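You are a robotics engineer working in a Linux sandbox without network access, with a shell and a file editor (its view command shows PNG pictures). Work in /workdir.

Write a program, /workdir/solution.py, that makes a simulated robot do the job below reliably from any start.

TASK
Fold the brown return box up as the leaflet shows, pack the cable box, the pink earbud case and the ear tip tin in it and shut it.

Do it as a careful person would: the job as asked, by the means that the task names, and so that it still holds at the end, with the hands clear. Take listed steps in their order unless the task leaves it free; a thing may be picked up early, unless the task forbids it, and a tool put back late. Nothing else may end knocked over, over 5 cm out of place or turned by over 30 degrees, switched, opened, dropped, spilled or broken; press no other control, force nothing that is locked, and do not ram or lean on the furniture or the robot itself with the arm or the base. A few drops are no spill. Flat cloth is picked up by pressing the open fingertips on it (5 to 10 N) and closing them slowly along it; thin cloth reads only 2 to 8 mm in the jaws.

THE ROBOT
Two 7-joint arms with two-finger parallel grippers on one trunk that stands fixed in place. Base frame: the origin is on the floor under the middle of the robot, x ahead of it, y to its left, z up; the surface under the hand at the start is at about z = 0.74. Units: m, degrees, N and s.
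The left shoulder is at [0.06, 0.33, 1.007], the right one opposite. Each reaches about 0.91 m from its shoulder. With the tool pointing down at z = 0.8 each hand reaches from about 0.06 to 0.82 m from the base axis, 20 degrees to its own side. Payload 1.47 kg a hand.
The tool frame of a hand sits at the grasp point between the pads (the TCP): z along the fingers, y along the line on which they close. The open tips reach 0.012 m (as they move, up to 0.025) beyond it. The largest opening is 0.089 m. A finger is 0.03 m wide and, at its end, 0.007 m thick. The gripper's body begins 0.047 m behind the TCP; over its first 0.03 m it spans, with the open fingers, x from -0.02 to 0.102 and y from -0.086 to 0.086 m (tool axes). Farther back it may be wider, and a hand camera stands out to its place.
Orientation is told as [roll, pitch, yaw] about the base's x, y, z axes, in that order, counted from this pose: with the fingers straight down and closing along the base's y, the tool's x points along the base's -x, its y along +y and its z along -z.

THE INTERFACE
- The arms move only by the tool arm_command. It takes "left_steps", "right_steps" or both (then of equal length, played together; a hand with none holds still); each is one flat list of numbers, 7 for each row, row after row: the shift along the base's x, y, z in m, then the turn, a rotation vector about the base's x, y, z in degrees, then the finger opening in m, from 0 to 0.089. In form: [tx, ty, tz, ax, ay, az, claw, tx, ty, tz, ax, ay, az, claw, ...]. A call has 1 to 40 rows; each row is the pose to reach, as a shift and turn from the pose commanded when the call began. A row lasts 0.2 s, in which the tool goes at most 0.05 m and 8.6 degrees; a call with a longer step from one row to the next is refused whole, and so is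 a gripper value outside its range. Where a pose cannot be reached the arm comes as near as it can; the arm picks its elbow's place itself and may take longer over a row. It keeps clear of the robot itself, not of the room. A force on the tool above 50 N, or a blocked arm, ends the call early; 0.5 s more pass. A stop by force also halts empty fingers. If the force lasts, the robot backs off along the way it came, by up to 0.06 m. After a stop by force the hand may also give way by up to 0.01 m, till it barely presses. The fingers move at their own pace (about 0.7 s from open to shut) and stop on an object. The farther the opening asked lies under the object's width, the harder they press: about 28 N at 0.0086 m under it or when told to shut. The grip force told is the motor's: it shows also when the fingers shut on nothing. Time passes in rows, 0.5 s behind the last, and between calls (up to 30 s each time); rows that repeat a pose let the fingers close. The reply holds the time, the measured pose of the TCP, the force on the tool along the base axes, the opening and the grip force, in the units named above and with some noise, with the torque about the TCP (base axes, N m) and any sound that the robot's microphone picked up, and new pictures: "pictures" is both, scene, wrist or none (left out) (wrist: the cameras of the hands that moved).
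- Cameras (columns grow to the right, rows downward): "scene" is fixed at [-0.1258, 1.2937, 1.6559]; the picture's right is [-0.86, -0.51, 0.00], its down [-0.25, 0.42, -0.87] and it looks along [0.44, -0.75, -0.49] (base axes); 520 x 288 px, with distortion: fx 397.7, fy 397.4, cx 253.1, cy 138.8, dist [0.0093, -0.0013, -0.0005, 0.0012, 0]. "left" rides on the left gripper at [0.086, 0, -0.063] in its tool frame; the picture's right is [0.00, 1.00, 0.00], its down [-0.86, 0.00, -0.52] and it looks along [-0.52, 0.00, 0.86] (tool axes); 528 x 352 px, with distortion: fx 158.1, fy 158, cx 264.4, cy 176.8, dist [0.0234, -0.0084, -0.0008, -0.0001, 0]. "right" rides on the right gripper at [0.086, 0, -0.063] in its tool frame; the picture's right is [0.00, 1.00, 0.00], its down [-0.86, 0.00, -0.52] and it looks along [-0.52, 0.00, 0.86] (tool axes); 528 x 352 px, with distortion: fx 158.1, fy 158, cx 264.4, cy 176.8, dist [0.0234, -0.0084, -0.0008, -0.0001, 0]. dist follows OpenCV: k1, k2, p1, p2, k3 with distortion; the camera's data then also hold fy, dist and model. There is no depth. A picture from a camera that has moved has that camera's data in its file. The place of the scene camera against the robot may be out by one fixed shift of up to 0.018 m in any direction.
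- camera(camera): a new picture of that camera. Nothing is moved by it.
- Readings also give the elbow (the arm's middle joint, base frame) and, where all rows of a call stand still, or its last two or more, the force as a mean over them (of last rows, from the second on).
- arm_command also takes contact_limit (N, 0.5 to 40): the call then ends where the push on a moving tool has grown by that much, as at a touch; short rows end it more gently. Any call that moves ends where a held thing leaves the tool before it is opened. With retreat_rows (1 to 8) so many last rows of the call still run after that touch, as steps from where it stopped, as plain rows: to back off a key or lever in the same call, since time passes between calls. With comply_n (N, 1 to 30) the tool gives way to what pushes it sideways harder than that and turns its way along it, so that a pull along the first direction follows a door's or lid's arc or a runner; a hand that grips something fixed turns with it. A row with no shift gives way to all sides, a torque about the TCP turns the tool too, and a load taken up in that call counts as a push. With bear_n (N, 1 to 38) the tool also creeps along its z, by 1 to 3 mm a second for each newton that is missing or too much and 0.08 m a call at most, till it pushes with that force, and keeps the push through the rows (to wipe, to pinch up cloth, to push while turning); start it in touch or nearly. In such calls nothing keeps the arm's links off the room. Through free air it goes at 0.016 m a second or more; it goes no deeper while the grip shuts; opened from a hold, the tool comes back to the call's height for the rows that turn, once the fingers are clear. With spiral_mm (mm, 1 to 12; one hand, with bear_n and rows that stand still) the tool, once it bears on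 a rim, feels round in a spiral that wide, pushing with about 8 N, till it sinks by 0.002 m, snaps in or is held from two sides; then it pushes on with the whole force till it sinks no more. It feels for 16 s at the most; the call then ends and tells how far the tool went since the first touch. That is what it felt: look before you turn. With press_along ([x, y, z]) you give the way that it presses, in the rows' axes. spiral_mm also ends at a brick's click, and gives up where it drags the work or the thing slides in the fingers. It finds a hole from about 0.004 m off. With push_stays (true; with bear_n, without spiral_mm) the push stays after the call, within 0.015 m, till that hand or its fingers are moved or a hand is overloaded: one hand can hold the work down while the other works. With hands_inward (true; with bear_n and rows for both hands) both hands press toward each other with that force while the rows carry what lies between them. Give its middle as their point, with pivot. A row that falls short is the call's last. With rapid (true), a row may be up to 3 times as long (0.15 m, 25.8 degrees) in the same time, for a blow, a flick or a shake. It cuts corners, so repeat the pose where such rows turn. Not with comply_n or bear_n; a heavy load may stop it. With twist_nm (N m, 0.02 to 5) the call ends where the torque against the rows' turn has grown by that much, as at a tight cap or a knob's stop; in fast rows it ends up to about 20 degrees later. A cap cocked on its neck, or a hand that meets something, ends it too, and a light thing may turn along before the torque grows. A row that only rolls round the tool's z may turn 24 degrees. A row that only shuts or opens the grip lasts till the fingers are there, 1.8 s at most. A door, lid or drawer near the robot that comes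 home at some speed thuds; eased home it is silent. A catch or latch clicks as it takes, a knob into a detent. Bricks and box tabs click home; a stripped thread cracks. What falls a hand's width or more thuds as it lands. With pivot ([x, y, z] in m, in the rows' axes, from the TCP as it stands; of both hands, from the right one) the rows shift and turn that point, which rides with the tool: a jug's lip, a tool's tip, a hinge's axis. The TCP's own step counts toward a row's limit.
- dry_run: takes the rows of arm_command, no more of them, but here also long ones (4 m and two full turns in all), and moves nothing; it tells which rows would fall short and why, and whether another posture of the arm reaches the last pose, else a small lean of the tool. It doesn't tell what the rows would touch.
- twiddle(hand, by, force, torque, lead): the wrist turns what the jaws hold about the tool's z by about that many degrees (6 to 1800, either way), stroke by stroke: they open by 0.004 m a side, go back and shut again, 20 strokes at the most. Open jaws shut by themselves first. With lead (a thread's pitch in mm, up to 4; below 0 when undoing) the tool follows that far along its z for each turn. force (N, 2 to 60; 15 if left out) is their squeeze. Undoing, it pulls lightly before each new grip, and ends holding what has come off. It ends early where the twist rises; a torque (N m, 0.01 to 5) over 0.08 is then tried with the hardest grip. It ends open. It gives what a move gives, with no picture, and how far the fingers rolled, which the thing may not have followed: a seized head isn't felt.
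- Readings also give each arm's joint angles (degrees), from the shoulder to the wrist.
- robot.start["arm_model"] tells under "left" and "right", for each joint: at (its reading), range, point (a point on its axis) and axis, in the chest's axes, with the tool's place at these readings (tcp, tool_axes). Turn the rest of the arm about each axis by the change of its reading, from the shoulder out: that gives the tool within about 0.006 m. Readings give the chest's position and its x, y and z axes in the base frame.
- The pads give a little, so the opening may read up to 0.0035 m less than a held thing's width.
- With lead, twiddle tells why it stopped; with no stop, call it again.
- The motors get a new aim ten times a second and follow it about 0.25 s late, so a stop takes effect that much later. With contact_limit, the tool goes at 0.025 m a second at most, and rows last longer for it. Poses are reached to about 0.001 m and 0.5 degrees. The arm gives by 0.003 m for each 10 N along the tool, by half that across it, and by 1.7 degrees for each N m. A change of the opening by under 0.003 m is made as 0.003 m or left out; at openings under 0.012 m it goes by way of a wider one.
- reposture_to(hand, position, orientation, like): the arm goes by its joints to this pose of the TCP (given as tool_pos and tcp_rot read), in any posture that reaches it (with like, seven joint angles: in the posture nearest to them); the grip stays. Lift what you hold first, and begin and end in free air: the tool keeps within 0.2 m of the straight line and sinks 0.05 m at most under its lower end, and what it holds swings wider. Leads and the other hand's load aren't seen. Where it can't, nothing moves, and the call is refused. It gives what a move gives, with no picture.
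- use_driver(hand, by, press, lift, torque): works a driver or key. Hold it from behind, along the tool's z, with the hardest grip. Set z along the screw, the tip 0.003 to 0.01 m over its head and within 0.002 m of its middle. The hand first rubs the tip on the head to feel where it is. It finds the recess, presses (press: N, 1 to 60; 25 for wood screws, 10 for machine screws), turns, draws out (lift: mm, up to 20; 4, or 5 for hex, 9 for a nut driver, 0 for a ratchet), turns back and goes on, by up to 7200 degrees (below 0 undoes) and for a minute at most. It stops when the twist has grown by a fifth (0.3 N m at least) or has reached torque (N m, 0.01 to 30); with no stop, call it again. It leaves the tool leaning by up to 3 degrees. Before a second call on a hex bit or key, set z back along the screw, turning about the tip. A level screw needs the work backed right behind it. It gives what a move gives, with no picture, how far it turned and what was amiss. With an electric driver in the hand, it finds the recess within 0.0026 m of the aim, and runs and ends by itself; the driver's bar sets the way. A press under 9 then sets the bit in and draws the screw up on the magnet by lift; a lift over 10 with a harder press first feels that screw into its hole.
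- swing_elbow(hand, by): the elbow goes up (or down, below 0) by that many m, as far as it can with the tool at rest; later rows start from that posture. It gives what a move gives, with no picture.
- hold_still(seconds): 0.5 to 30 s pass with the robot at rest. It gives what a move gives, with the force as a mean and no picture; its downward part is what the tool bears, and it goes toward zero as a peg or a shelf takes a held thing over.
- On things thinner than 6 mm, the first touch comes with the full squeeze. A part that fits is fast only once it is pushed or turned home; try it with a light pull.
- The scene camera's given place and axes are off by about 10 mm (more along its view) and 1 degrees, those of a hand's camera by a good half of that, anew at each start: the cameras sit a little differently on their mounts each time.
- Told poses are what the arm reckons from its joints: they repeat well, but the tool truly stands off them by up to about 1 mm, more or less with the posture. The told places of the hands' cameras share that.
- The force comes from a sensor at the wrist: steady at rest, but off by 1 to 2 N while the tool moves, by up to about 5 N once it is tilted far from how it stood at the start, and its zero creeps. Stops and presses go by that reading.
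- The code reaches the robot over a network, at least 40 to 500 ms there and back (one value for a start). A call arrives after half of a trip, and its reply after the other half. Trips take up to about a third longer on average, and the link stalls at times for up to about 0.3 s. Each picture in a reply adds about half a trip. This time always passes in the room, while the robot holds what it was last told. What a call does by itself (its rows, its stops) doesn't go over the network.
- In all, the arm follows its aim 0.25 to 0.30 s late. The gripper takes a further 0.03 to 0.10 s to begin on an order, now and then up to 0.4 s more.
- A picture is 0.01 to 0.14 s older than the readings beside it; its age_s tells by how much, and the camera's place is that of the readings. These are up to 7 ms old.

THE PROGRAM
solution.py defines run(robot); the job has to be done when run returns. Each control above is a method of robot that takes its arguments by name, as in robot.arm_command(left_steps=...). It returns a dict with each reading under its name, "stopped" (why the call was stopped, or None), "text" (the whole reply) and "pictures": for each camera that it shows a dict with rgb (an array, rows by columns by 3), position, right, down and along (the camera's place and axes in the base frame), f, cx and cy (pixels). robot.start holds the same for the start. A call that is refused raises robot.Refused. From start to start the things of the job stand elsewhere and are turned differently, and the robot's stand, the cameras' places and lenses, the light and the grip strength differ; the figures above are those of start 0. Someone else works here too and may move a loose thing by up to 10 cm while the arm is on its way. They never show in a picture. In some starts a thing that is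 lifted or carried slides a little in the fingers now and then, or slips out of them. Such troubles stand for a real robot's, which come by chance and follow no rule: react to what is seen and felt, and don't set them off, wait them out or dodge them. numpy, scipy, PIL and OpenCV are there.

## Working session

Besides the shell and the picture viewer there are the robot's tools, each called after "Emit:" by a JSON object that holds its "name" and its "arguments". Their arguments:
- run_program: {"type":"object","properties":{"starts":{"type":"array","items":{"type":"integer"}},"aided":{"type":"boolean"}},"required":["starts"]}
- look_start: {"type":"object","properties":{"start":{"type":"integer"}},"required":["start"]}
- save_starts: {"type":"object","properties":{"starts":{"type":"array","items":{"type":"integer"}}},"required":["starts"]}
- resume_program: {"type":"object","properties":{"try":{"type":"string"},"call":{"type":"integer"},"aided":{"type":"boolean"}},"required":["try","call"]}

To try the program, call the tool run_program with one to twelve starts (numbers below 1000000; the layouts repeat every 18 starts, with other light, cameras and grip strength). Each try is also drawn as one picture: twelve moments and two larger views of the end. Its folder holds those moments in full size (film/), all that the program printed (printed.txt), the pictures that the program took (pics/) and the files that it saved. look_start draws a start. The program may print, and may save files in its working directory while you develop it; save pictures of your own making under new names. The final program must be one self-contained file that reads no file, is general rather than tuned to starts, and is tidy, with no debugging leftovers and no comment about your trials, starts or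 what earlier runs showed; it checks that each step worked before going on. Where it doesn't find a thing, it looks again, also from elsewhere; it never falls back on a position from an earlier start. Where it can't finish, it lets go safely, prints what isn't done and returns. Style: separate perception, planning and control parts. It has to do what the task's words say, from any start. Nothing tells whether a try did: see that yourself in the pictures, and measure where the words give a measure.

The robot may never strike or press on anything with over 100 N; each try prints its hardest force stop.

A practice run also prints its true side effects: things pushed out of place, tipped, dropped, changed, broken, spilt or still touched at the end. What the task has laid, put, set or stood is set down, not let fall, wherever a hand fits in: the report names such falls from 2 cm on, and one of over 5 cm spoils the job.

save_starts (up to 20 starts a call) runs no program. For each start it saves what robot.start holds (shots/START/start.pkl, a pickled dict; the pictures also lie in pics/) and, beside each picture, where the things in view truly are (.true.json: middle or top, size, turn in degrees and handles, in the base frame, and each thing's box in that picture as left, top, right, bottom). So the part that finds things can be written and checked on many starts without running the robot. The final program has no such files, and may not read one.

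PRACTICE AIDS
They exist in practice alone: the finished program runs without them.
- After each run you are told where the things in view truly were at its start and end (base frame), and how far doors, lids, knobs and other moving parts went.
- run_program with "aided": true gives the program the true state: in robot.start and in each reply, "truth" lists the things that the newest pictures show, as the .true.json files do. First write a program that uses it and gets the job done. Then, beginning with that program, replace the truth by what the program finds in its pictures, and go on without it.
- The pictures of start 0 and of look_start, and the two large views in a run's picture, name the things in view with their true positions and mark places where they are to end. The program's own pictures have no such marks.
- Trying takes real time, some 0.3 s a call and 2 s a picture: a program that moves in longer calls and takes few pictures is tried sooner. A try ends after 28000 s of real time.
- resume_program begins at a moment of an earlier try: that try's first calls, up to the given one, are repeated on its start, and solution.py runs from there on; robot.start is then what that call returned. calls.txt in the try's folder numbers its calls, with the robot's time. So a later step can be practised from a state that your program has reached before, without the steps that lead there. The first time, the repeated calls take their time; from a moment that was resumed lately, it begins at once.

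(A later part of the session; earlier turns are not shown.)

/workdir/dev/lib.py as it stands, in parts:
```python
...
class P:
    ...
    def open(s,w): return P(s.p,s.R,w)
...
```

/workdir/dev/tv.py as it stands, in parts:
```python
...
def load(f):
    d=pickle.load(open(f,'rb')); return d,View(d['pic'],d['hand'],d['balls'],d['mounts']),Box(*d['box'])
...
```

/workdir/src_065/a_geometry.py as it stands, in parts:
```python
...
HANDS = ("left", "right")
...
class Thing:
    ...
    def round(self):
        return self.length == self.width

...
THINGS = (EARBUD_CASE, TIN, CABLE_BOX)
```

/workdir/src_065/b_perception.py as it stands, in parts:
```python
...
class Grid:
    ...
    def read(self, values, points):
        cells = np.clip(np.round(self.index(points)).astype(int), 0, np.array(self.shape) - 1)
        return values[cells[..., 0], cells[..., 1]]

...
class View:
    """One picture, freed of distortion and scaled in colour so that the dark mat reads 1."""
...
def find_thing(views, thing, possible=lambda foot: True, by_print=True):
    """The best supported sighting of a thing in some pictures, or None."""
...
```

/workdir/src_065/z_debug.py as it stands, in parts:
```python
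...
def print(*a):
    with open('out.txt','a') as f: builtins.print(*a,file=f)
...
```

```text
truly, at the end (base frame, m): brown return box middle [0.503, 0.013, 0.741], turned 180.0 degrees; brown return box inside top [0.503, 0.011, 0.743], turned 180.0 degrees; green lead middle [0.42, 0.284, 0.742]; green wide plug middle [0.53, 0.31, 0.744], turned -90.0 degrees; blue lead middle [0.42, 0.402, 0.742]; green narrow plug middle [0.529, 0.258, 0.744], turned -90.0 degrees; blue narrow plug middle [0.529, 0.376, 0.744], turned -90.0 degrees; blue wide plug middle [0.53, 0.428, 0.744], turned -90.0 degrees; brown return box wall top middle [0.503, 0.071, 0.792], turned to 83.7 degrees (shut 90.0, open 0.0); brown return box back wall middle [0.502, -0.05, 0.767], turned to 87.5 degrees (shut 90.0, open 0.0); brown return box front wall middle [0.503, 0.074, 0.767], turned to 89.5 degrees (shut 90.0, open 0.0); brown return box inner wall middle [0.503, 0.067, 0.768], turned to 95.4 degrees (shut 90.0, open 0.0); repaired phone middle [0.701, 0.336, 0.783], turned -90.0 degrees; repaired phone middle [0.701, 0.252, 0.783], turned -90.0 degrees; brown return box lid middle [0.503, 0.006, 0.791], turned to 92.9 degrees (shut 90.0, open 0.0); repaired phone middle [0.701, 0.42, 0.783], turned -90.0 degrees
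truly, parts that move: brown return box left back ear turns from 90 (shut) to 0 (open) degrees: 0 at the start, -72.3 to 158.9 on the way, 89.5 at the end; brown return box left side turns from 90 (shut) to 0 (open) degrees: 0 at the start, 0 to 158.9 on the way, 91.4 at the end; brown return box left lid wing turns from 90 (shut) to 0 (open) degrees: 0 at the start, 0 to 163 on the way, 95 at the end; brown return box back wall turns from 90 (shut) to 0 (open) degrees: -0 at the start, -1.5 to 90.5 on the way, 87.5 at the end; brown return box lid turns from 90 (shut) to 0 (open) degrees: -0 at the start, -0.2 to 92.9 on the way, 92.9 at the end; brown return box right front ear turns from 90 (shut) to 0 (open) degrees: -0 at the start, -72.2 to 157.9 on the way, 89.6 at the end; brown return box left front ear turns from 90 (shut) to 0 (open) degrees: -0 at the start, -72.3 to 159 on the way, 89.6 at the end; brown return box lid flap turns from 90 (shut) to 0 (open) degrees: 0 at the start, 0 to 107 on the way, 86.8 at the end

start 1014: the program ran to its end; ended at 783 s after 337 calls; force stops 0; side effects: none; picture: runs/065_start1014/film.png
truly, at the start (base frame, m): brown return box middle [0.467, -0.02, 0.741], turned -91.0 degrees; cable box middle [0.39, -0.194, 0.749], turned -149.0 degrees; brown return box inside top [0.468, -0.02, 0.743], turned -91.0 degrees; pink earbud case middle [0.346, 0.255, 0.751], turned -137.0 degrees; ear tip tin middle [0.297, -0.146, 0.748], turned 17.0 degrees; brown return box left side middle [0.468, 0.096, 0.741], turned to 0.0 degrees (shut 90.0, open 0.0); brown return box left back ear middle [0.555, 0.095, 0.741], turned to 0.0 degrees (shut 90.0, open 0.0); brown return box left front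 ear middle [0.381, 0.097, 0.741], turned to -0.0 degrees (shut 90.0, open 0.0); brown return box back wall middle [0.554, -0.021, 0.741], turned to -0.0 degrees (shut 90.0, open 0.0); brown return box left lid wing middle [0.639, 0.083, 0.741], turned to 0.0 degrees (shut 90.0, open 0.0); brown return box front wall middle [0.38, -0.019, 0.741], turned to -0.0 degrees (shut 90.0, open 0.0); brown return box wall top middle [0.352, -0.019, 0.741], turned to -0.0 degrees (shut 90.0, open 0.0); brown return box inner wall middle [0.324, -0.018, 0.741], turned to -0.0 degrees (shut 90.0, open 0.0); brown return box right front ear middle [0.378, -0.136, 0.741], turned to -0.0 degrees (shut 90.0, open 0.0); green narrow plug middle [0.479, 0.358, 0.744], turned -90.0 degrees; brown return box right side middle [0.465, -0.137, 0.741], turned to 0.0 degrees (shut 90.0, open 0.0)
truly, at the end (base frame, m): brown return box inside top [0.503, 0.022, 0.743], turned -179.0 degrees; green narrow plug middle [0.479, 0.358, 0.744], turned -90.0 degrees; green lead middle [0.369, 0.384, 0.742]; green wide plug middle [0.48, 0.41, 0.744], turned -90.0 degrees; blue narrow plug middle [0.479, 0.476, 0.744], turned -90.0 degrees; repaired phone middle [0.651, 0.352, 0.783], turned -90.0 degrees; blue lead middle [0.37, 0.502, 0.742]; brown return box wall top middle [0.501, 0.083, 0.792], turned to 83.8 degrees (shut 90.0, open 0.0); blue wide plug middle [0.48, 0.528, 0.744], turned -90.0 degrees; brown return box front wall middle [0.501, 0.086, 0.767], turned to 89.5 degrees (shut 90.0, open 0.0); brown return box back wall middle [0.504, -0.038, 0.767], turned to 87.5 degrees (shut 90.0, open 0.0); repaired phone middle [0.651, 0.436, 0.783], turned -90.0 degrees; brown return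 box inner wall middle [0.502, 0.079, 0.768], turned to 95.4 degrees (shut 90.0, open 0.0); brown return box lid flap middle [0.502, 0.074, 0.771], turned to 87.2 degrees (shut 90.0, open 0.0); brown return box lid middle [0.503, 0.017, 0.791], turned to 92.5 degrees (shut 90.0, open 0.0); brown return box right side middle [0.412, 0.023, 0.767], turned to 91.4 degrees (shut 90.0, open 0.0)
truly, parts that move: brown return box left side turns from 90 (shut) to 0 (open) degrees: 0 at the start, 0 to 158.7 on the way, 91.4 at the end; brown return box left back ear turns from 90 (shut) to 0 (open) degrees: 0 at the start, -71.6 to 159.7 on the way, 89.5 at the end; brown return box left front ear turns from 90 (shut) to 0 (open) degrees: -0 at the start, -71.7 to 157.4 on the way, 89.6 at the end; brown return box back wall turns from 90 (shut) to 0 (open) degrees: -0 at the start, -1.5 to 90.5 on the way, 87.5 at the end; brown return box left lid wing turns from 90 (shut) to 0 (open) degrees: 0 at the start, 0 to 162.7 on the way, 94.5 at the end; brown return box front wall turns from 90 (shut) to 0 (open) degrees: -0 at the start, -0.1 to 90.5 on the way, 89.5 at the end; brown return box wall top turns from 90 (shut) to 0 (open) degrees: -0 at the start, -0 to 98.8 on the way, 83.8 at the end; brown return box inner wall turns from 90 (shut) to 0 (open) degrees: -0 at the start, -0 to 109.6 on the way, 95.4 at the end

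start 1015: the program ran to its end; ended at 819 s after 351 calls; force stops 0; side effects: none; picture: runs/065_start1015/film.png
truly, at the start (base frame, m): brown return box middle [0.424, 0.017, 0.741], turned -72.0 degrees; cable box middle [0.414, -0.201, 0.749], turned -50.0 degrees; brown return box inside top [0.426, 0.017, 0.743], turned -72.0 degrees; pink earbud case middle [0.332, 0.221, 0.751], turned -81.0 degrees; ear tip tin middle [0.304, -0.174, 0.748], turned -15.0 degrees; brown return box left back ear middle [0.471, 0.154, 0.741], turned to 0.0 degrees (shut 90.0, open 0.0); brown return box left lid wing middle [0.555, 0.169, 0.741], turned to 0.0 degrees (shut 90.0, open 0.0); brown return box left side middle [0.389, 0.128, 0.741], turned to 0.0 degrees (shut 90.0, open 0.0); brown return box back wall middle [0.507, 0.043, 0.741], turned to -0.0 degrees (shut 90.0, open 0.0); brown return box lid middle [0.585, 0.068, 0.741], turned to -0.0 degrees (shut 90.0, open 0.0); brown return box left front ear middle [0.306, 0.101, 0.741], turned to -0.0 degrees (shut 90.0, open 0.0); brown return box lid flap middle [0.658, 0.092, 0.741], turned to 0.0 degrees (shut 90.0, open 0.0); green narrow plug middle [0.479, 0.408, 0.744], turned -90.0 degrees; brown return box right front ear middle [0.377, -0.121, 0.741], turned to -0.0 degrees (shut 90.0, open 0.0); brown return box right side middle [0.46, -0.094, 0.741], turned to 0.0 degrees (shut 90.0, open 0.0); brown return box front wall middle [0.342, -0.01, 0.741], turned to -0.0 degrees (shut 90.0, open 0.0)
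truly, at the end (base frame, m): brown return box inside top [0.503, 0.019, 0.743], turned 180.0 degrees; green narrow plug middle [0.479, 0.408, 0.744], turned -90.0 degrees; green lead middle [0.369, 0.434, 0.742]; green wide plug middle [0.48, 0.46, 0.744], turned -90.0 degrees; brown return box wall top middle [0.504, 0.079, 0.792], turned to 83.7 degrees (shut 90.0, open 0.0); repaired phone middle [0.651, 0.402, 0.783], turned -90.0 degrees; brown return box front wall middle [0.504, 0.082, 0.767], turned to 89.5 degrees (shut 90.0, open 0.0); brown return box back wall middle [0.503, -0.042, 0.767], turned to 87.4 degrees (shut 90.0, open 0.0); blue narrow plug middle [0.479, 0.526, 0.744], turned -90.0 degrees; brown return box inner wall middle [0.504, 0.075, 0.768], turned to 95.4 degrees (shut 90.0, open 0.0); brown return box lid flap middle [0.504, 0.071, 0.772], turned to 87.6 degrees (shut 90.0, open 0.0); blue lead middle [0.37, 0.552, 0.742]; repaired phone middle [0.651, 0.486, 0.783], turned -90.0 degrees; brown return box lid middle [0.503, 0.013, 0.792], turned to 92.0 degrees (shut 90.0, open 0.0); brown return box right side middle [0.413, 0.021, 0.767], turned to 91.4 degrees (shut 90.0, open 0.0); duster middle [0.483, -0.566, 0.761], its own corners [[0.441, -0.484, 0.751], [0.48, -0.535, 0.741], [0.583, -0.622, 0.754], [0.447, -0.492, 0.762]], 21% lying open
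truly, parts that move: brown return box left back ear turns from 90 (shut) to 0 (open) degrees: 0 at the start, -73 to 159.8 on the way, 89.5 at the end; brown return box left lid wing turns from 90 (shut) to 0 (open) degrees: 0 at the start, 0 to 162.3 on the way, 94.2 at the end; brown return box left side turns from 90 (shut) to 0 (open) degrees: 0 at the start, 0 to 159.2 on the way, 91.4 at the end; brown return box back wall turns from 90 (shut) to 0 (open) degrees: -0 at the start, -1.1 to 90.5 on the way, 87.4 at the end; brown return box lid turns from 90 (shut) to 0 (open) degrees: -0 at the start, -0.5 to 92 on the way, 92 at the end; brown return box left front ear turns from 90 (shut) to 0 (open) degrees: -0 at the start, -73.1 to 160 on the way, 89.6 at the end; brown return box lid flap turns from 90 (shut) to 0 (open) degrees: 0 at the start, 0 to 106.3 on the way, 87.6 at the end; brown return box right front ear turns from 90 (shut) to 0 (open) degrees: -0 at the start, -71.5 to 160.1 on the way, 89.6 at the end

start 1016: the program ran to its end; ended at 987 s after 366 calls; force stops 0; side effects: none; picture: runs/065_start1016/film.png
truly, at the start (base frame, m): brown return box middle [0.431, -0.007, 0.741], turned -63.0 degrees; cable box middle [0.549, -0.223, 0.749], turned 19.0 degrees; brown return box inside top [0.433, -0.006, 0.743], turned -63.0 degrees; pink earbud case middle [0.457, 0.219, 0.751], turned -46.0 degrees; ear tip tin middle [0.652, -0.107, 0.748], turned -77.0 degrees; brown return box left back ear middle [0.455, 0.136, 0.741], turned to 0.0 degrees (shut 90.0, open 0.0); brown return box left lid wing middle [0.535, 0.165, 0.741], turned to 0.0 degrees (shut 90.0, open 0.0); brown return box right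 front ear middle [0.407, -0.151, 0.741], turned to -0.0 degrees (shut 90.0, open 0.0); brown return box right side middle [0.485, -0.111, 0.741], turned to -0.0 degrees (shut 90.0, open 0.0); brown return box left side middle [0.378, 0.097, 0.741], turned to 0.0 degrees (shut 90.0, open 0.0); brown return box right back ear middle [0.561, -0.071, 0.741], turned to 0.0 degrees (shut 90.0, open 0.0); brown return box lid middle [0.581, 0.07, 0.741], turned to -0.0 degrees (shut 90.0, open 0.0); brown return box back wall middle [0.508, 0.033, 0.741], turned to -0.0 degrees (shut 90.0, open 0.0); brown return box lid flap middle [0.649, 0.105, 0.741], turned to 0.0 degrees (shut 90.0, open 0.0); green narrow plug middle [0.529, 0.408, 0.744], turned -90.0 degrees; brown return box front wall middle [0.354, -0.047, 0.741], turned to -0.0 degrees (shut 90.0, open 0.0)
truly, at the end (base frame, m): brown return box inside top [0.502, 0.024, 0.743], turned -180.0 degrees; green lead middle [0.419, 0.434, 0.742]; green narrow plug middle [0.529, 0.408, 0.744], turned -90.0 degrees; green wide plug middle [0.53, 0.46, 0.744], turned -90.0 degrees; brown return box wall top middle [0.502, 0.084, 0.792], turned to 84.5 degrees (shut 90.0, open 0.0); brown return box back wall middle [0.503, -0.037, 0.767], turned to 87.5 degrees (shut 90.0, open 0.0); brown return box front wall middle [0.502, 0.087, 0.767], turned to 89.5 degrees (shut 90.0, open 0.0); brown return box inner wall middle [0.502, 0.08, 0.768], turned to 94.6 degrees (shut 90.0, open 0.0); blue narrow plug middle [0.529, 0.526, 0.744], turned -90.0 degrees; blue lead middle [0.42, 0.552, 0.742]; repaired phone middle [0.701, 0.402, 0.783], turned -90.0 degrees; brown return box lid middle [0.502, 0.018, 0.791],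 turned to 92.8 degrees (shut 90.0, open 0.0); brown return box right side middle [0.411, 0.025, 0.767], turned to 91.3 degrees (shut 90.0, open 0.0); repaired phone middle [0.701, 0.486, 0.783], turned -90.0 degrees; duster middle [0.533, -0.566, 0.761], its own corners [[0.491, -0.483, 0.751], [0.53, -0.535, 0.741], [0.633, -0.622, 0.754], [0.497, -0.492, 0.762]], 21% lying open; brown return box left lid wing middle [0.587, 0.021, 0.773], turned to 96.0 degrees (shut 90.0, open 0.0)
truly, parts that move: brown return box left back ear turns from 90 (shut) to 0 (open) degrees: 0 at the start, -73 to 160 on the way, 89.5 at the end; brown return box left lid wing turns from 90 (shut) to 0 (open) degrees: 0 at the start, 0 to 163 on the way, 96 at the end; brown return box right front ear turns from 90 (shut) to 0 (open) degrees: -0 at the start, -70.7 to 160.3 on the way, 89.6 at the end; brown return box right side turns from 90 (shut) to 0 (open) degrees: -0 at the start, -0 to 158.4 on the way, 91.3 at the end; brown return box left side turns from 90 (shut) to 0 (open) degrees: 0 at the start, 0 to 159.2 on the way, 91.3 at the end; brown return box right back ear turns from 90 (shut) to 0 (open) degrees: 0 at the start, -70.6 to 159.6 on the way, 89.6 at the end; brown return box lid turns from 90 (shut) to 0 (open) degrees: -0 at the start, -0.2 to 92.8 on the way, 92.8 at the end; brown return box back wall turns from 90 (shut) to 0 (open) degrees: -0 at the start, -1.3 to 90.6 on the way, 87.5 at the end

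start 1017: the program ran to its end; ended at 963 s after 352 calls; force stops 0; side effects: none; picture: runs/065_start1017/film.png
truly, at the start (base frame, m): brown return box middle [0.499, -0.136, 0.741], turned -64.0 degrees; cable box middle [0.651, -0.302, 0.749], turned -105.0 degrees; brown return box inside top [0.5, -0.135, 0.743], turned -64.0 degrees; pink earbud case middle [0.451, 0.182, 0.751], turned 70.0 degrees; ear tip tin middle [0.422, -0.342, 0.748], turned 170.0 degrees; brown return box left back ear middle [0.525, 0.006, 0.741], turned to 0.0 degrees (shut 90.0, open 0.0); brown return box left side middle [0.448, -0.031, 0.741], turned to -0.0 degrees (shut 90.0, open 0.0); brown return box left lid wing middle [0.606, 0.034, 0.741], turned to 0.0 degrees (shut 90.0, open 0.0); brown return box left front ear middle [0.369, -0.07, 0.741], turned to -0.0 degrees (shut 90.0, open 0.0); brown return box right front ear middle [0.472, -0.279, 0.741], turned to -0.0 degrees (shut 90.0, open 0.0); brown return box back wall middle [0.577, -0.098, 0.741], turned to -0.0 degrees (shut 90.0, open 0.0); brown return box right side middle [0.55, -0.241, 0.741], turned to 0.0 degrees (shut 90.0, open 0.0); brown return box lid middle [0.65, -0.062, 0.741], turned to -0.0 degrees (shut 90.0, open 0.0); brown return box front wall middle [0.421, -0.174, 0.741], turned to -0.0 degrees (shut 90.0, open 0.0); brown return box wall top middle [0.396, -0.187, 0.741], turned to -0.0 degrees (shut 90.0, open 0.0); green lead middle [0.47, 0.284, 0.742]
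truly, at the end (base frame, m): brown return box inside top [0.511, 0.01, 0.743], turned 178.0 degrees; green lead middle [0.47, 0.284, 0.742]; blue lead middle [0.47, 0.402, 0.742]; green wide plug middle [0.58, 0.31, 0.744], turned -90.0 degrees; green narrow plug middle [0.579, 0.258, 0.744], turned -90.0 degrees; blue narrow plug middle [0.579, 0.376, 0.744], turned -90.0 degrees; blue wide plug middle [0.58, 0.428, 0.744], turned -90.0 degrees; brown return box wall top middle [0.513, 0.07, 0.792], turned to 84.1 degrees (shut 90.0, open 0.0); brown return box back wall middle [0.509, -0.051, 0.767], turned to 87.4 degrees (shut 90.0, open 0.0); brown return box front wall middle [0.514, 0.073, 0.767], turned to 89.5 degrees (shut 90.0, open 0.0); brown return box lid flap middle [0.513, 0.062, 0.774], turned to 88.5 degrees (shut 90.0, open 0.0); brown return box inner wall middle [0.513, 0.066, 0.768], turned to 95.1 degrees (shut 90.0, open 0.0); brown return box lid middle [0.511, 0.004, 0.793], turned to 90.9 degrees (shut 90.0, open 0.0); brown return box right side middle [0.42, 0.015, 0.767], turned to 91.3 degrees (shut 90.0, open 0.0); repaired phone middle [0.751, 0.336, 0.783], turned -90.0 degrees; repaired phone middle [0.751, 0.252, 0.783], turned -90.0 degrees
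truly, parts that move: brown return box left back ear turns from 90 (shut) to 0 (open) degrees: 0 at the start, -72.1 to 160.1 on the way, 89.7 at the end; brown return box left side turns from 90 (shut) to 0 (open) degrees: -0 at the start, -0 to 158.9 on the way, 91.4 at the end; brown return box left lid wing turns from 90 (shut) to 0 (open) degrees: 0 at the start, 0 to 163.1 on the way, 96 at the end; brown return box left front ear turns from 90 (shut) to 0 (open) degrees: -0 at the start, -72.2 to 159.6 on the way, 89.6 at the end; brown return box right front ear turns from 90 (shut) to 0 (open) degrees: -0 at the start, -71 to 158.7 on the way, 89.6 at the end; brown return box back wall turns from 90 (shut) to 0 (open) degrees: -0 at the start, -0.9 to 90.6 on the way, 87.4 at the end; brown return box right side turns from 90 (shut) to 0 (open) degrees: 0 at the start, 0 to 158.5 on the way, 91.3 at the end; brown return box lid turns from 90 (shut) to 0 (open) degrees: -0 at the start, -0.2 to 90.9 on the way, 90.9 at the end

start 1018: the program ran to its end; ended at 887 s after 350 calls; force stops 0; side effects: none; picture: runs/065_start1018/film.png
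truly, at the start (base frame, m): brown return box middle [0.487, 0.007, 0.741], turned -72.0 degrees; cable box middle [0.381, -0.27, 0.749], turned 175.0 degrees; brown return box inside top [0.489, 0.007, 0.743], turned -72.0 degrees; pink earbud case middle [0.428, 0.248, 0.751], turned -151.0 degrees; ear tip tin middle [0.67, -0.169, 0.748], turned -50.0 degrees; brown return box left back ear middle [0.533, 0.144, 0.741], turned to 0.0 degrees (shut 90.0, open 0.0); brown return box left lid wing middle [0.618, 0.16, 0.741], turned to 0.0 degrees (shut 90.0, open 0.0); brown return box right front ear middle [0.44, -0.131, 0.741], turned to -0.0 degrees (shut 90.0, open 0.0); brown return box left side middle [0.451, 0.118, 0.741], turned to 0.0 degrees (shut 90.0, open 0.0); brown return box right side middle [0.523, -0.104, 0.741], turned to 0.0 degrees (shut 90.0, open 0.0); green narrow plug middle [0.529, 0.358, 0.744], turned -90.0 degrees; brown return box back wall middle [0.57, 0.034, 0.741], turned to -0.0 degrees (shut 90.0, open 0.0); brown return box wall top middle [0.378, -0.029, 0.741], turned to -0.0 degrees (shut 90.0, open 0.0); brown return box front wall middle [0.405, -0.02, 0.741], turned to -0.0 degrees (shut 90.0, open 0.0); brown return box inner wall middle [0.351, -0.037, 0.741], turned to -0.0 degrees (shut 90.0, open 0.0); brown return box lid middle [0.647, 0.059, 0.741], turned to -0.0 degrees (shut 90.0, open 0.0)
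truly, at the end (base frame, m): brown return box inside top [0.503, 0.025, 0.743], turned -180.0 degrees; green lead middle [0.419, 0.384, 0.742]; green narrow plug middle [0.529, 0.358, 0.744], turned -90.0 degrees; green wide plug middle [0.53, 0.41, 0.744], turned -90.0 degrees; blue lead middle [0.42, 0.502, 0.742]; blue narrow plug middle [0.529, 0.476, 0.744], turned -90.0 degrees; brown return box wall top middle [0.503, 0.085, 0.792], turned to 83.6 degrees (shut 90.0, open 0.0); brown return box front wall middle [0.503, 0.088, 0.767], turned to 89.5 degrees (shut 90.0, open 0.0); brown return box back wall middle [0.503, -0.036, 0.767], turned to 87.4 degrees (shut 90.0, open 0.0); brown return box inner wall middle [0.503, 0.081, 0.768], turned to 95.5 degrees (shut 90.0, open 0.0); brown return box lid flap middle [0.503, 0.077, 0.772], turned to 87.7 degrees (shut 90.0, open 0.0); repaired phone middle [0.701, 0.352, 0.783], turned -90.0 degrees; brown return box lid middle [0.503, 0.019, 0.792], turned to 91.9 degrees (shut 90.0, open 0.0); repaired phone middle [0.701, 0.436, 0.783], turned -90.0 degrees; brown return box right side middle [0.412, 0.026, 0.767], turned to 91.4 degrees (shut 90.0, open 0.0); brown return box left lid wing middle [0.588, 0.023, 0.774], turned to 95.6 degrees (shut 90.0, open 0.0)
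truly, parts that move: brown return box left back ear turns from 90 (shut) to 0 (open) degrees: 0 at the start, -71.6 to 159.9 on the way, 89.5 at the end; brown return box left lid wing turns from 90 (shut) to 0 (open) degrees: 0 at the start, 0 to 163.9 on the way, 95.6 at the end; brown return box right front ear turns from 90 (shut) to 0 (open) degrees: -0 at the start, -70.6 to 161.3 on the way, 89.6 at the end; brown return box left side turns from 90 (shut) to 0 (open) degrees: 0 at the start, 0 to 158.7 on the way, 91.3 at the end; brown return box right side turns from 90 (shut) to 0 (open) degrees: 0 at the start, 0 to 158.4 on the way, 91.4 at the end; brown return box back wall turns from 90 (shut) to 0 (open) degrees: -0 at the start, -1.2 to 90.5 on the way, 87.4 at the end; brown return box wall top turns from 90 (shut) to 0 (open) degrees: -0 at the start, -0 to 98.7 on the way, 83.6 at the end; brown return box front wall turns from 90 (shut) to 0 (open) degrees: -0 at the start, -0.1 to 90.6 on the way, 89.5 at the end

start 1019: the program ran to its end; ended at 897 s after 342 calls; force stops 0; side effects: none; picture: runs/065_start1019/film.png
truly, at the start (base frame, m): brown return box middle [0.384, -0.099, 0.741], turned -98.0 degrees; cable box middle [0.27, -0.309, 0.749], turned -34.0 degrees; brown return box inside top [0.386, -0.099, 0.743], turned -98.0 degrees; pink earbud case middle [0.278, 0.164, 0.751], turned 30.0 degrees; ear tip tin middle [0.353, -0.307, 0.748], turned 15.0 degrees; brown return box left back ear middle [0.486, 0.004, 0.741], turned to 0.0 degrees (shut 90.0, open 0.0); brown return box left side middle [0.401, 0.017, 0.741], turned to 0.0 degrees (shut 90.0, open 0.0); brown return box back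 wall middle [0.47, -0.111, 0.741], turned to -0.0 degrees (shut 90.0, open 0.0); brown return box left lid wing middle [0.569, -0.019, 0.741], turned to 0.0 degrees (shut 90.0, open 0.0); brown return box lid middle [0.551, -0.123, 0.741], turned to -0.0 degrees (shut 90.0, open 0.0); brown return box left front ear middle [0.314, 0.029, 0.741], turned to -0.0 degrees (shut 90.0, open 0.0); brown return box front wall middle [0.298, -0.086, 0.741], turned to -0.0 degrees (shut 90.0, open 0.0); brown return box lid flap middle [0.627, -0.134, 0.741], turned to 0.0 degrees (shut 90.0, open 0.0); brown return box wall top middle [0.27, -0.082, 0.741], turned to -0.0 degrees (shut 90.0, open 0.0); brown return box right back ear middle [0.453, -0.226, 0.741], turned to 0.0 degrees (shut 90.0, open 0.0); brown return box right side middle [0.368, -0.214, 0.741], turned to 0.0 degrees (shut 90.0, open 0.0)
truly, at the end (base frame, m): brown return box inside top [0.478, 0.005, 0.743], turned 179.0 degrees; green wide plug middle [0.43, 0.31, 0.744], turned -90.0 degrees; green narrow plug middle [0.429, 0.258, 0.744], turned -90.0 degrees; blue narrow plug middle [0.429, 0.376, 0.744], turned -90.0 degrees; green lead middle [0.32, 0.284, 0.742]; blue wide plug middle [0.43, 0.428, 0.744], turned -90.0 degrees; repaired phone middle [0.601, 0.336, 0.783], turned -90.0 degrees; repaired phone middle [0.601, 0.252, 0.783], turned -90.0 degrees; blue lead middle [0.32, 0.402, 0.742]; repaired phone middle [0.601, 0.42, 0.783], turned -90.0 degrees; brown return box wall top middle [0.479, 0.065, 0.792], turned to 84.1 degrees (shut 90.0, open 0.0); brown return box back wall middle [0.478, -0.056, 0.767], turned to 87.4 degrees (shut 90.0, open 0.0); brown return box front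 wall middle [0.479, 0.068, 0.767], turned to 89.5 degrees (shut 90.0, open 0.0); brown return box inner wall middle [0.479, 0.061, 0.768], turned to 95.1 degrees (shut 90.0, open 0.0); brown return box lid middle [0.478, -0.001, 0.792], turned to 91.7 degrees (shut 90.0, open 0.0); brown return box right lid wing middle [0.393, 0.003, 0.774], turned to 95.6 degrees (shut 90.0, open 0.0)
truly, parts that move: brown return box left back ear turns from 90 (shut) to 0 (open) degrees: 0 at the start, -72.1 to 159.6 on the way, 89.5 at the end; brown return box left side turns from 90 (shut) to 0 (open) degrees: 0 at the start, 0 to 158.9 on the way, 91.4 at the end; brown return box back wall turns from 90 (shut) to 0 (open) degrees: -0 at the start, -1.3 to 90.6 on the way, 87.4 at the end; brown return box left lid wing turns from 90 (shut) to 0 (open) degrees: 0 at the start, 0 to 161.7 on the way, 94.9 at the end; brown return box lid turns from 90 (shut) to 0 (open) degrees: -0 at the start, -0.3 to 91.7 on the way, 91.7 at the end; brown return box left front ear turns from 90 (shut) to 0 (open) degrees: -0 at the start, -72.2 to 158.2 on the way, 89.6 at the end; brown return box front wall turns from 90 (shut) to 0 (open) degrees: -0 at the start, -0.1 to 90.5 on the way, 89.5 at the end; brown return box lid flap turns from 90 (shut) to 0 (open) degrees: 0 at the start, 0 to 108.4 on the way, 87.9 at the end
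pack the cable box: the jaws missed the cable box
```

```bash
cd /workdir; for d in runs/065_*; do echo "== $d: $(cat $d/printed.txt | tr '\n' '|')"; done; ls runs/065_start1008 | head; ls runs/065_start1008/pics | wc -l; ls runs/065_start1008/film; sed -n 1,30p runs/065_start1008/calls.txt | cut -c1-220
```

```text
== runs/065_start1008: raise the right side: the jaws missed the cable box|
== runs/065_start1009: 
== runs/065_start1010: 
== runs/065_start1011: 
== runs/065_start1012: raise the right side: a finger met something beside the earbud case|
== runs/065_start1013: 
== runs/065_start1014: 
== runs/065_start1015: 
== runs/065_start1016: 
== runs/065_start1017: 
== runs/065_start1018: 
== runs/065_start1019: pack the cable box: the jaws missed the cable box|
calls.txt
film
film.png
pics
printed.txt
solution.py
102
00_0s.png
01_42s.png
02_67s.png
03_105s.png
04_156s.png
05_201s.png
06_287s.png
07_358s.png
08_499s.png
09_690s.png
10_770s.png
11_892s.png
1 4.5 s reposture_to
2 5.7 s hold_still
3 9.7 s reposture_to
4 11.0 s hold_still
5 13.1 s arm_command
6 13.4 s camera
7 13.9 s camera
8 17.9 s arm_command
9 18.2 s camera
10 18.7 s camera
11 26.7 s arm_command
12 29.4 s arm_command
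13 29.7 s camera
14 31.1 s arm_command
15 34.4 s arm_command
16 36.4 s arm_command
17 38.0 s arm_command
18 42.0 s arm_command
19 43.5 s arm_command
20 45.8 s arm_command
21 47.4 s arm_command
22 48.9 s arm_command
23 50.6 s arm_command
24 55.2 s arm_command
25 56.4 s arm_command
26 56.7 s camera
27 58.1 s arm_command
28 61.5 s arm_command
29 63.5 s arm_command
30 64.6 s arm_command
```

View /workdir/runs/065_start1008/film.png

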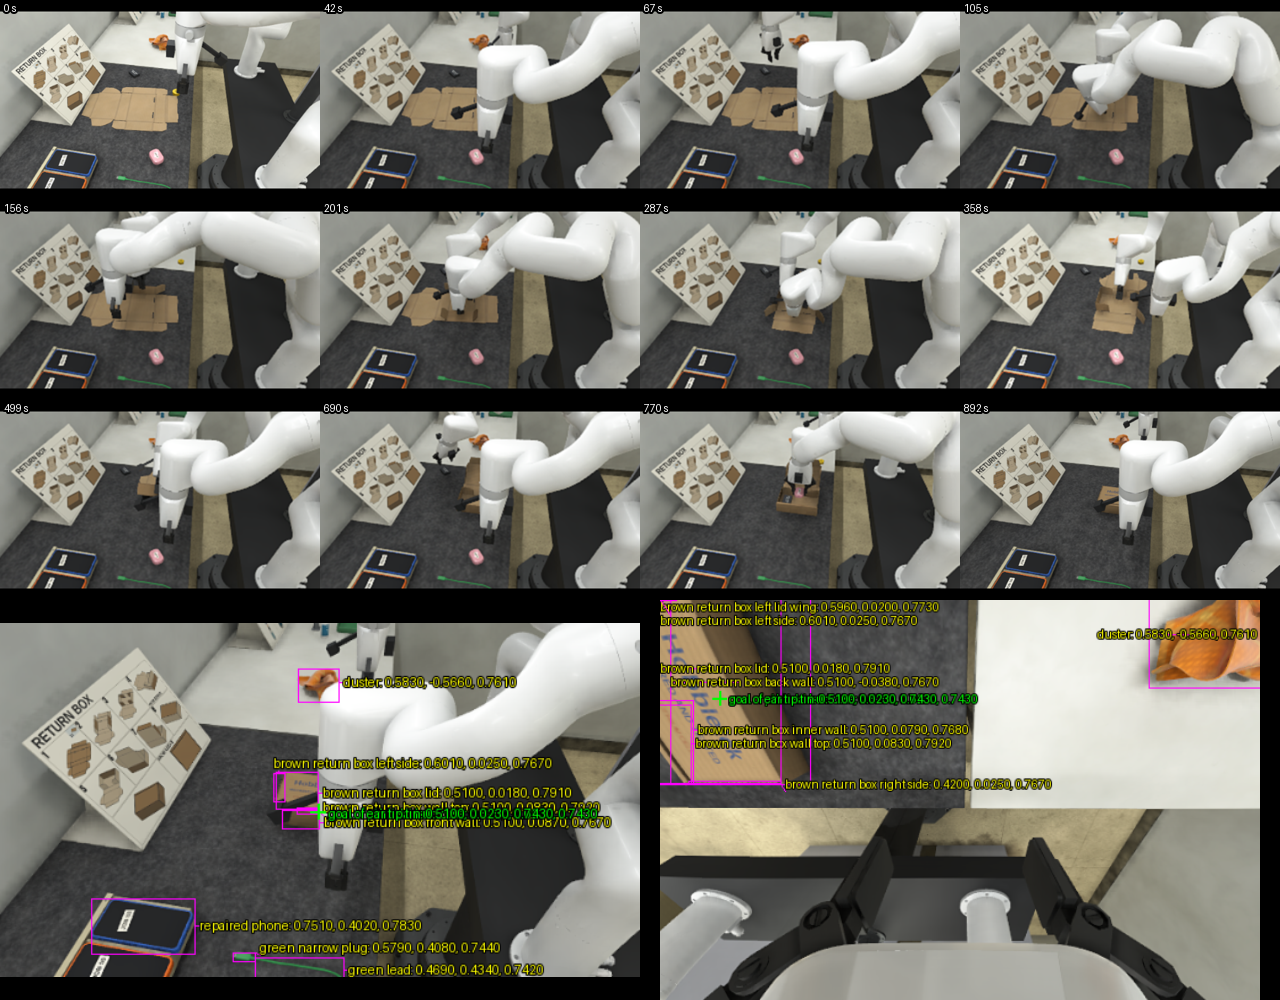

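```bash
cd /workdir && ls runs/065_start1008/pics | tail -8; cat > dev/ends.py <<'E'
"ends.py runs/NNN_* -> v/ends.png: last look into the tray and last look at the shut box"
import sys,glob,cv2,numpy as np
T=[]
for d in sys.argv[1:]:
    p=sorted(glob.glob(d+'/pics/*.png'))
    row=[]
    for f in p[-2:]:
        im=cv2.imread(f); im=im[0:230,120:410]
        row.append(im)
    t=np.hstack(row); cv2.putText(t,d.split('start')[-1],(3,14),0,0.5,(0,255,255),1); T.append(t)
while len(T)%3: T.append(np.zeros_like(T[0]))
cv2.imwrite('v/ends.png',np.vstack([np.hstack(T[i:i+3]) for i in range(0,len(T),3)]))
E
python3 dev/ends.py runs/065_*
```

```text
380_right.json
380_right.png
393_right.json
393_right.png
396_left.json
396_left.png
413_left.json
413_left.png
```

View /workdir/v/ends.png

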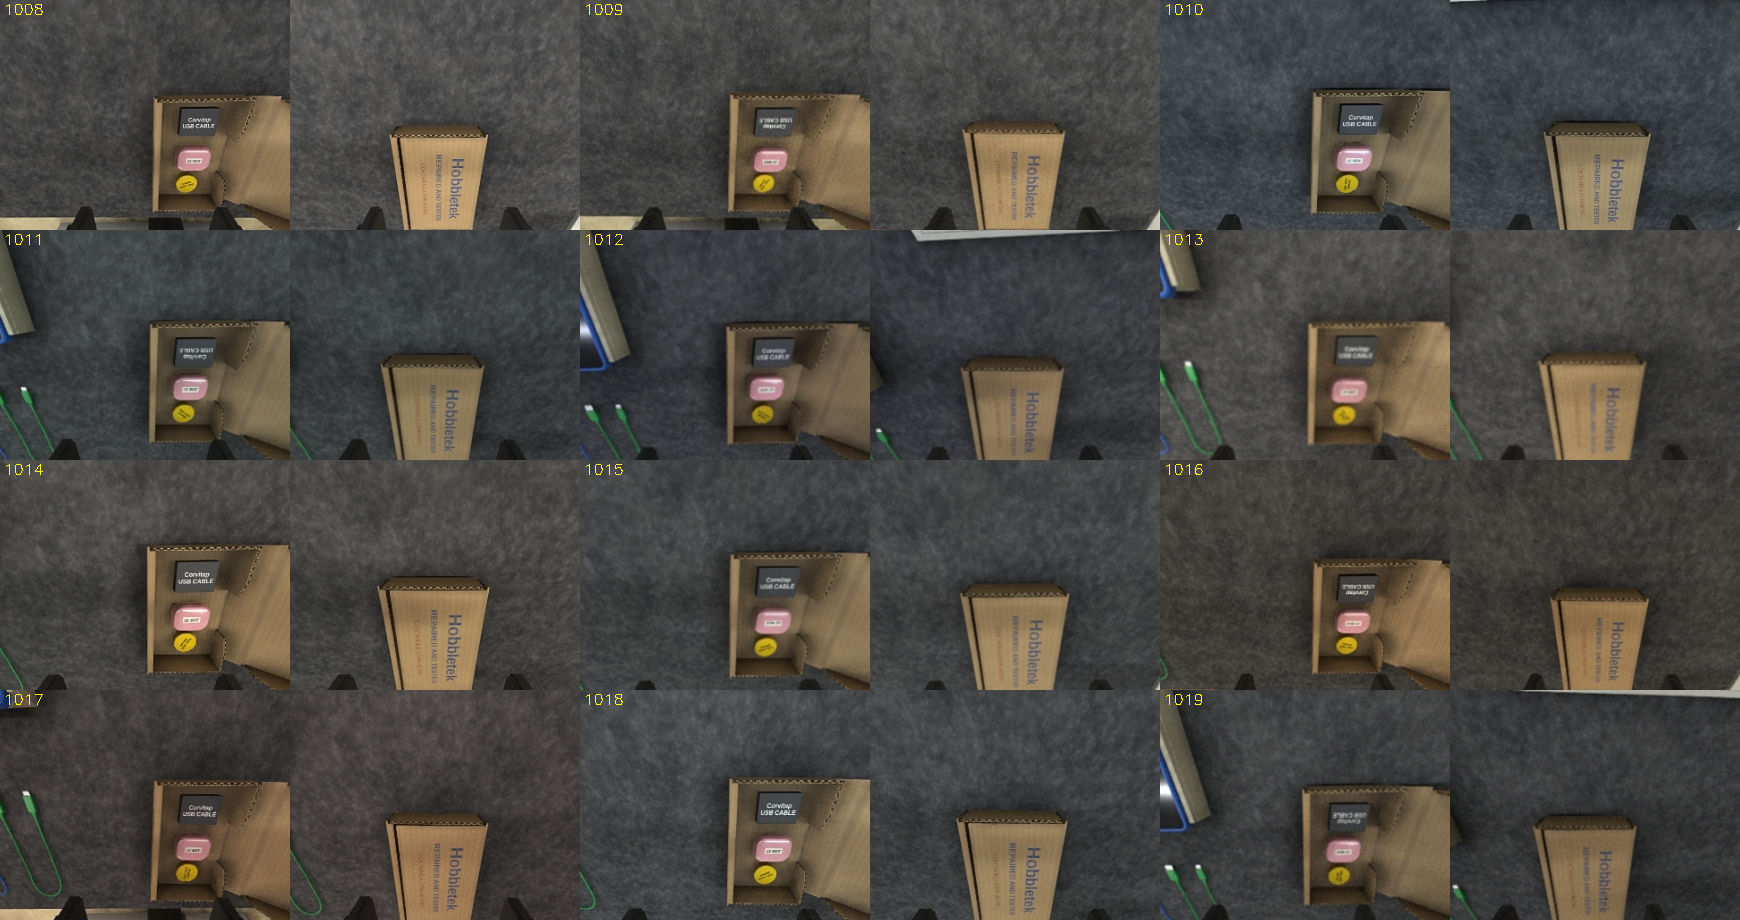

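```bash
cd /workdir && for s in 1008 1012 1019; do echo == $s; ls runs/065_start$s/pics/*.png | xargs -n1 basename | tr '\n' ' ' | cut -c1-900; echo; done; grep -n camera runs/065_start1012/calls.txt | head -20 | tr '\n' ';'; echo; grep camera runs/065_start1019/calls.txt | tail -22 | tr '\n' ';'
```

```text
== 1008
000_left.png 000_right.png 000_scene.png 008_left.png 009_right.png 012_left.png 013_right.png 017_right.png 034_right.png 046_left.png 047_right.png 055_right.png 061_right.png 083_right.png 091_left.png 096_left.png 116_left.png 122_right.png 136_right.png 141_right.png 151_right.png 163_right.png 170_left.png 175_left.png 187_left.png 190_left.png 211_left.png 230_right.png 232_right.png 243_right.png 247_right.png 252_right.png 270_right.png 272_right.png 289_right.png 291_right.png 308_right.png 314_right.png 322_right.png 325_right.png 328_right.png 342_right.png 355_right.png 358_left.png 361_left.png 374_left.png 377_right.png 380_right.png 393_right.png 396_left.png 413_left.png 

== 1012
000_left.png 000_right.png 000_scene.png 008_left.png 009_right.png 012_left.png 013_right.png 017_right.png 029_left.png 031_right.png 034_left.png 035_right.png 042_left.png 060_right.png 079_right.png 085_right.png 105_right.png 111_right.png 125_right.png 130_left.png 136_left.png 155_left.png 161_right.png 174_right.png 179_right.png 189_right.png 200_right.png 207_left.png 213_left.png 224_left.png 226_left.png 247_left.png 264_right.png 267_right.png 277_right.png 282_right.png 287_right.png 304_right.png 306_right.png 323_right.png 326_right.png 343_right.png 348_right.png 356_right.png 359_right.png 363_right.png 375_right.png 379_left.png 382_left.png 394_left.png 398_right.png 401_right.png 413_right.png 416_left.png 437_left.png 

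== 1019
000_left.png 000_right.png 000_scene.png 008_left.png 009_right.png 012_left.png 013_right.png 019_right.png 025_right.png 048_right.png 056_left.png 062_left.png 083_left.png 090_right.png 109_right.png 114_right.png 120_right.png 132_right.png 139_left.png 145_left.png 157_left.png 159_left.png 181_left.png 199_right.png 201_right.png 212_right.png 216_right.png 222_right.png 239_right.png 241_right.png 259_right.png 261_right.png 278_right.png 284_right.png 292_right.png 295_right.png 298_right.png 308_left.png 309_right.png 314_right.png 317_right.png 331_right.png 335_left.png 338_left.png 351_left.png 354_right.png 357_right.png 370_right.png 373_left.png 390_left.png 

6:6 13.4 s camera;7:7 14.1 s camera;9:9 18.9 s camera;10:10 19.5 s camera;13:13 32.3 s camera;22:22 51.6 s camera;23:23 52.2 s camera;25:25 57.7 s camera;26:26 58.3 s camera;31:31 72.8 s camera;44:44 100.6 s camera;58:58 133.5 s camera;63:63 142.4 s camera;79:79 189.9 s camera;84:84 201.3 s camera;96:96 231.3 s camera;100:100 241.2 s camera;105:105 250.4 s camera;121:121 298.2 s camera;126:126 313.6 s camera;
197 530.6 s camera;199 535.4 s camera;215 576.6 s camera;217 582.1 s camera;233 621.9 s camera;238 635.0 s camera;246 653.8 s camera;249 658.5 s camera;252 665.7 s camera;261 684.9 s camera;262 685.6 s camera;267 697.8 s camera;270 706.4 s camera;283 740.5 s camera;286 747.7 s camera;289 754.1 s camera;301 786.2 s camera;304 793.7 s camera;307 800.3 s camera;319 830.3 s camera;322 837.4 s camera;338 888.5 s camera;
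```

```bash
cd /workdir && python3 - <<'E'
import cv2,numpy as np
R=[('1008',['017_right','034_right','047_right']),('1012',['029_left','034_left','042_left']),('1019',['298_right','309_right','317_right'])]
rows=[]
for s,fs in R:
    r=[]
    for f in fs:
        im=cv2.imread(f'runs/065_start{s}/pics/{f}.png'); cv2.putText(im,s+' '+f,(3,14),0,0.5,(0,255,255),1); r.append(im)
    rows.append(np.hstack(r))
cv2.imwrite('v/f.png',np.vstack(rows))
E
sed -n 11,36p runs/065_start1008/calls.txt | tr '\n' ';'; echo; sed -n 11,32p runs/065_start1012/calls.txt | tr '\n' ';'
```

```text
11 26.7 s arm_command;12 29.4 s arm_command;13 29.7 s camera;14 31.1 s arm_command;15 34.4 s arm_command;16 36.4 s arm_command;17 38.0 s arm_command;18 42.0 s arm_command;19 43.5 s arm_command;20 45.8 s arm_command;21 47.4 s arm_command;22 48.9 s arm_command;23 50.6 s arm_command;24 55.2 s arm_command;25 56.4 s arm_command;26 56.7 s camera;27 58.1 s arm_command;28 61.5 s arm_command;29 63.5 s arm_command;30 64.6 s arm_command;31 66.6 s arm_command;32 68.3 s arm_command;33 71.6 s arm_command;34 74.4 s arm_command;35 74.7 s camera;36 75.1 s camera;
11 27.8 s arm_command;12 31.9 s arm_command;13 32.3 s camera;14 34.1 s arm_command;15 37.2 s arm_command;16 38.6 s arm_command;17 40.5 s arm_command;18 42.2 s arm_command;19 46.5 s arm_command;20 47.9 s arm_command;21 51.2 s arm_command;22 51.6 s camera;23 52.2 s camera;24 57.3 s arm_command;25 57.7 s camera;26 58.3 s camera;27 63.7 s arm_command;28 67.7 s arm_command;29 69.5 s arm_command;30 72.4 s arm_command;31 72.8 s camera;32 74.6 s arm_command;
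```

View /workdir/v/f.png

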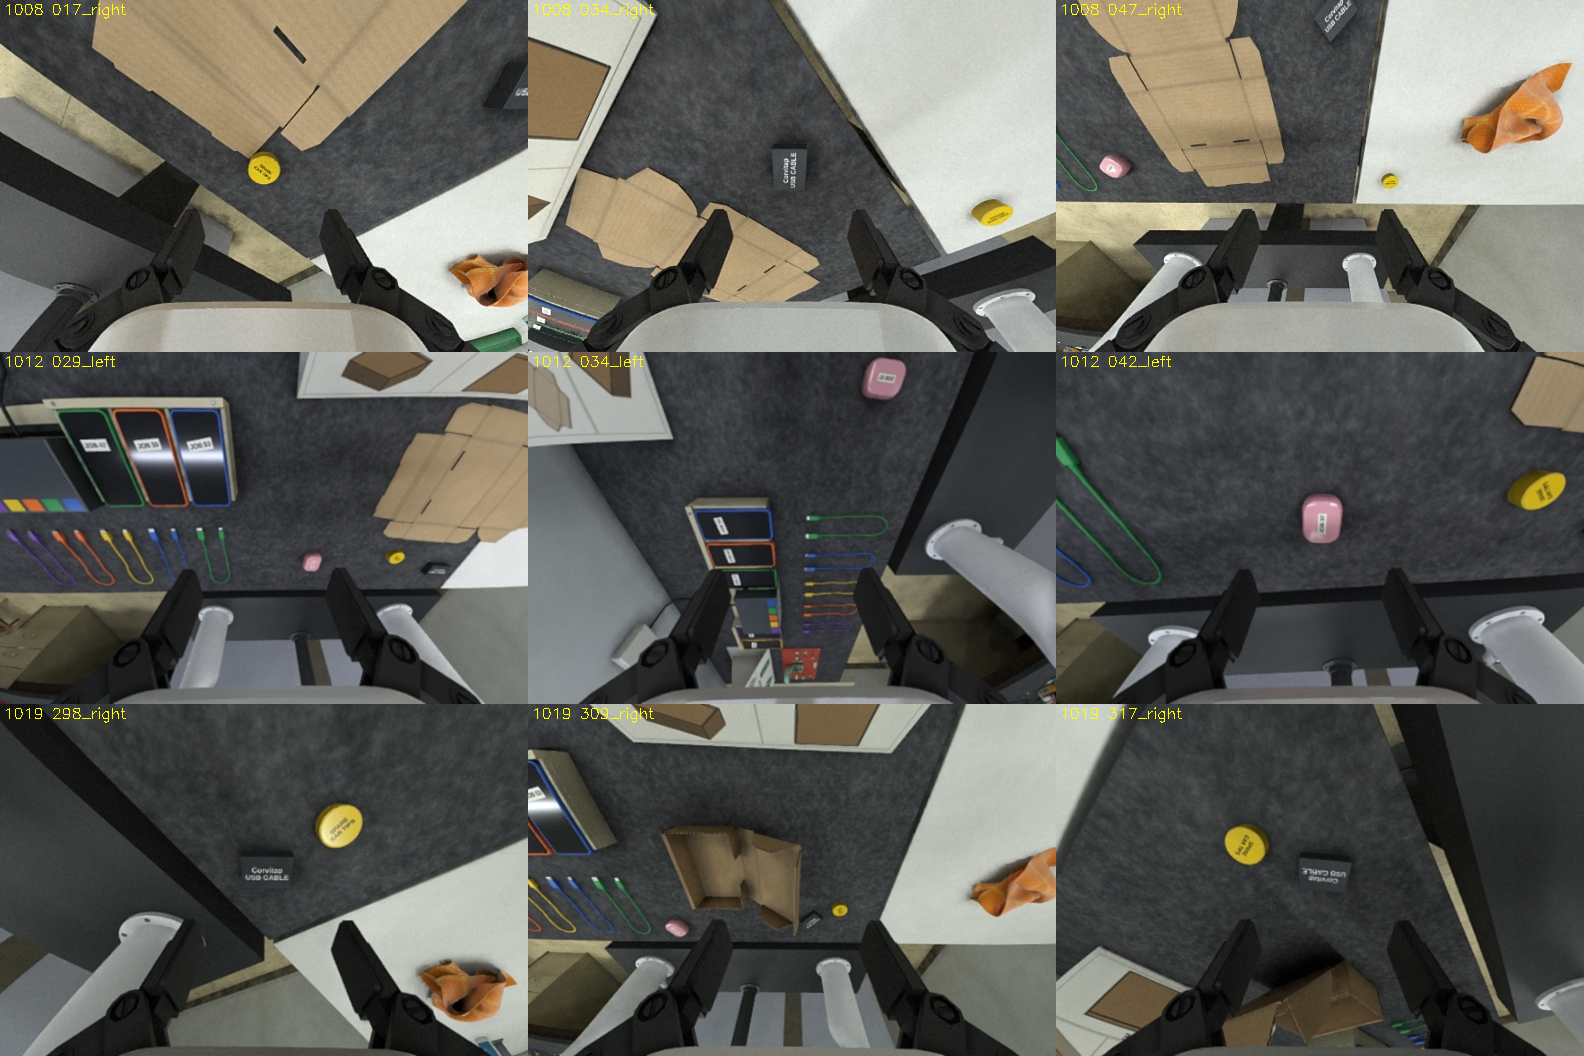

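```bash
cd /workdir && cat runs/065_start1008/pics/034_right.json | head -c 700; echo; cat > dev/where.py <<'E'
"where.py run pic... : where the things are in these pictures (uncalibrated)"
import sys,json,cv2,numpy as np
exec(''.join(open(f'/workdir/src/{n}.py').read() for n in ('a_geometry','b_perception')))
def view(run,name):
    p=json.load(open(f'{run}/pics/{name}.json')); p['rgb']=cv2.imread(f'{run}/pics/{name}.png')[...,::-1]
    h=name.split('_')[1]
    return View(p,h,np.array([[0,0,5000,1.]]),{x:np.zeros(6) for x in HANDS})
if __name__=='__main__':
  for n in sys.argv[2:]:
    v=view(sys.argv[1],n)
    print(n,[(t.name,round(f.x),round(f.y),round(f.yaw)) for t in THINGS if (f:=find_thing([v],t))])
E
python3 dev/where.py runs/065_start1008 013_right 017_right 034_right 047_right 055_right; python3 dev/where.py runs/065_start1012 012_left 013_right 017_right 029_left 034_left 042_left; python3 dev/where.py runs/065_start1019 013_right 298_right 309_right 317_right
```

```text
{"position": [0.7439, -0.2482, 0.9147], "right": [-0.6656, -0.7463, -0.0033], "down": [-0.64, 0.5685, 0.5169], "along": [-0.3839, 0.3461, -0.8561], "f": 158.1, "cx": 264.4, "cy": 176.8, "fy": 158.0, "dist": [0.0234, -0.0084, -0.0008, -0.0001, 0], "model": "radial", "age_s": 0.027}
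013_right [('ear tip tin', 432, -77, 148), ('cable box', 673, -195, 138)]
017_right [('ear tip tin', 431, -69, 74)]
034_right [('cable box', 682, -189, 137)]
047_right [('earbud case', 471, 302, 128), ('ear tip tin', 428, -354, 26), ('cable box', 727, -202, 131)]
055_right [('cable box', 731, -198, 132)]
012_left []
013_right [('earbud case', 301, -40, 2), ('ear tip tin', 350, -221, 17), ('cable box', 300, -362, 87)]
017_right [('earbud case', 295, -36, 1), ('ear tip tin', 346, -218, 137)]
029_left [('earbud case', 338, 20, -4), ('ear tip tin', 354, -206, 19)]
034_left [('earbud case', 340, 17, -8)]
042_left [('earbud case', 334, 17, -7), ('ear tip tin', 350, -209, 140)]
013_right [('ear tip tin', 356, -308, 135), ('cable box', 273, -310, 148)]
298_right [('ear tip tin', 357, -311, 81), ('cable box', 271, -314, 145)]
309_right [('earbud case', 279, 159, 30), ('ear tip tin', 350, -314, 81), ('cable box', 308, -239, 144)]
317_right [('ear tip tin', 353, -306, 32), ('cable box', 307, -233, 137)]
```

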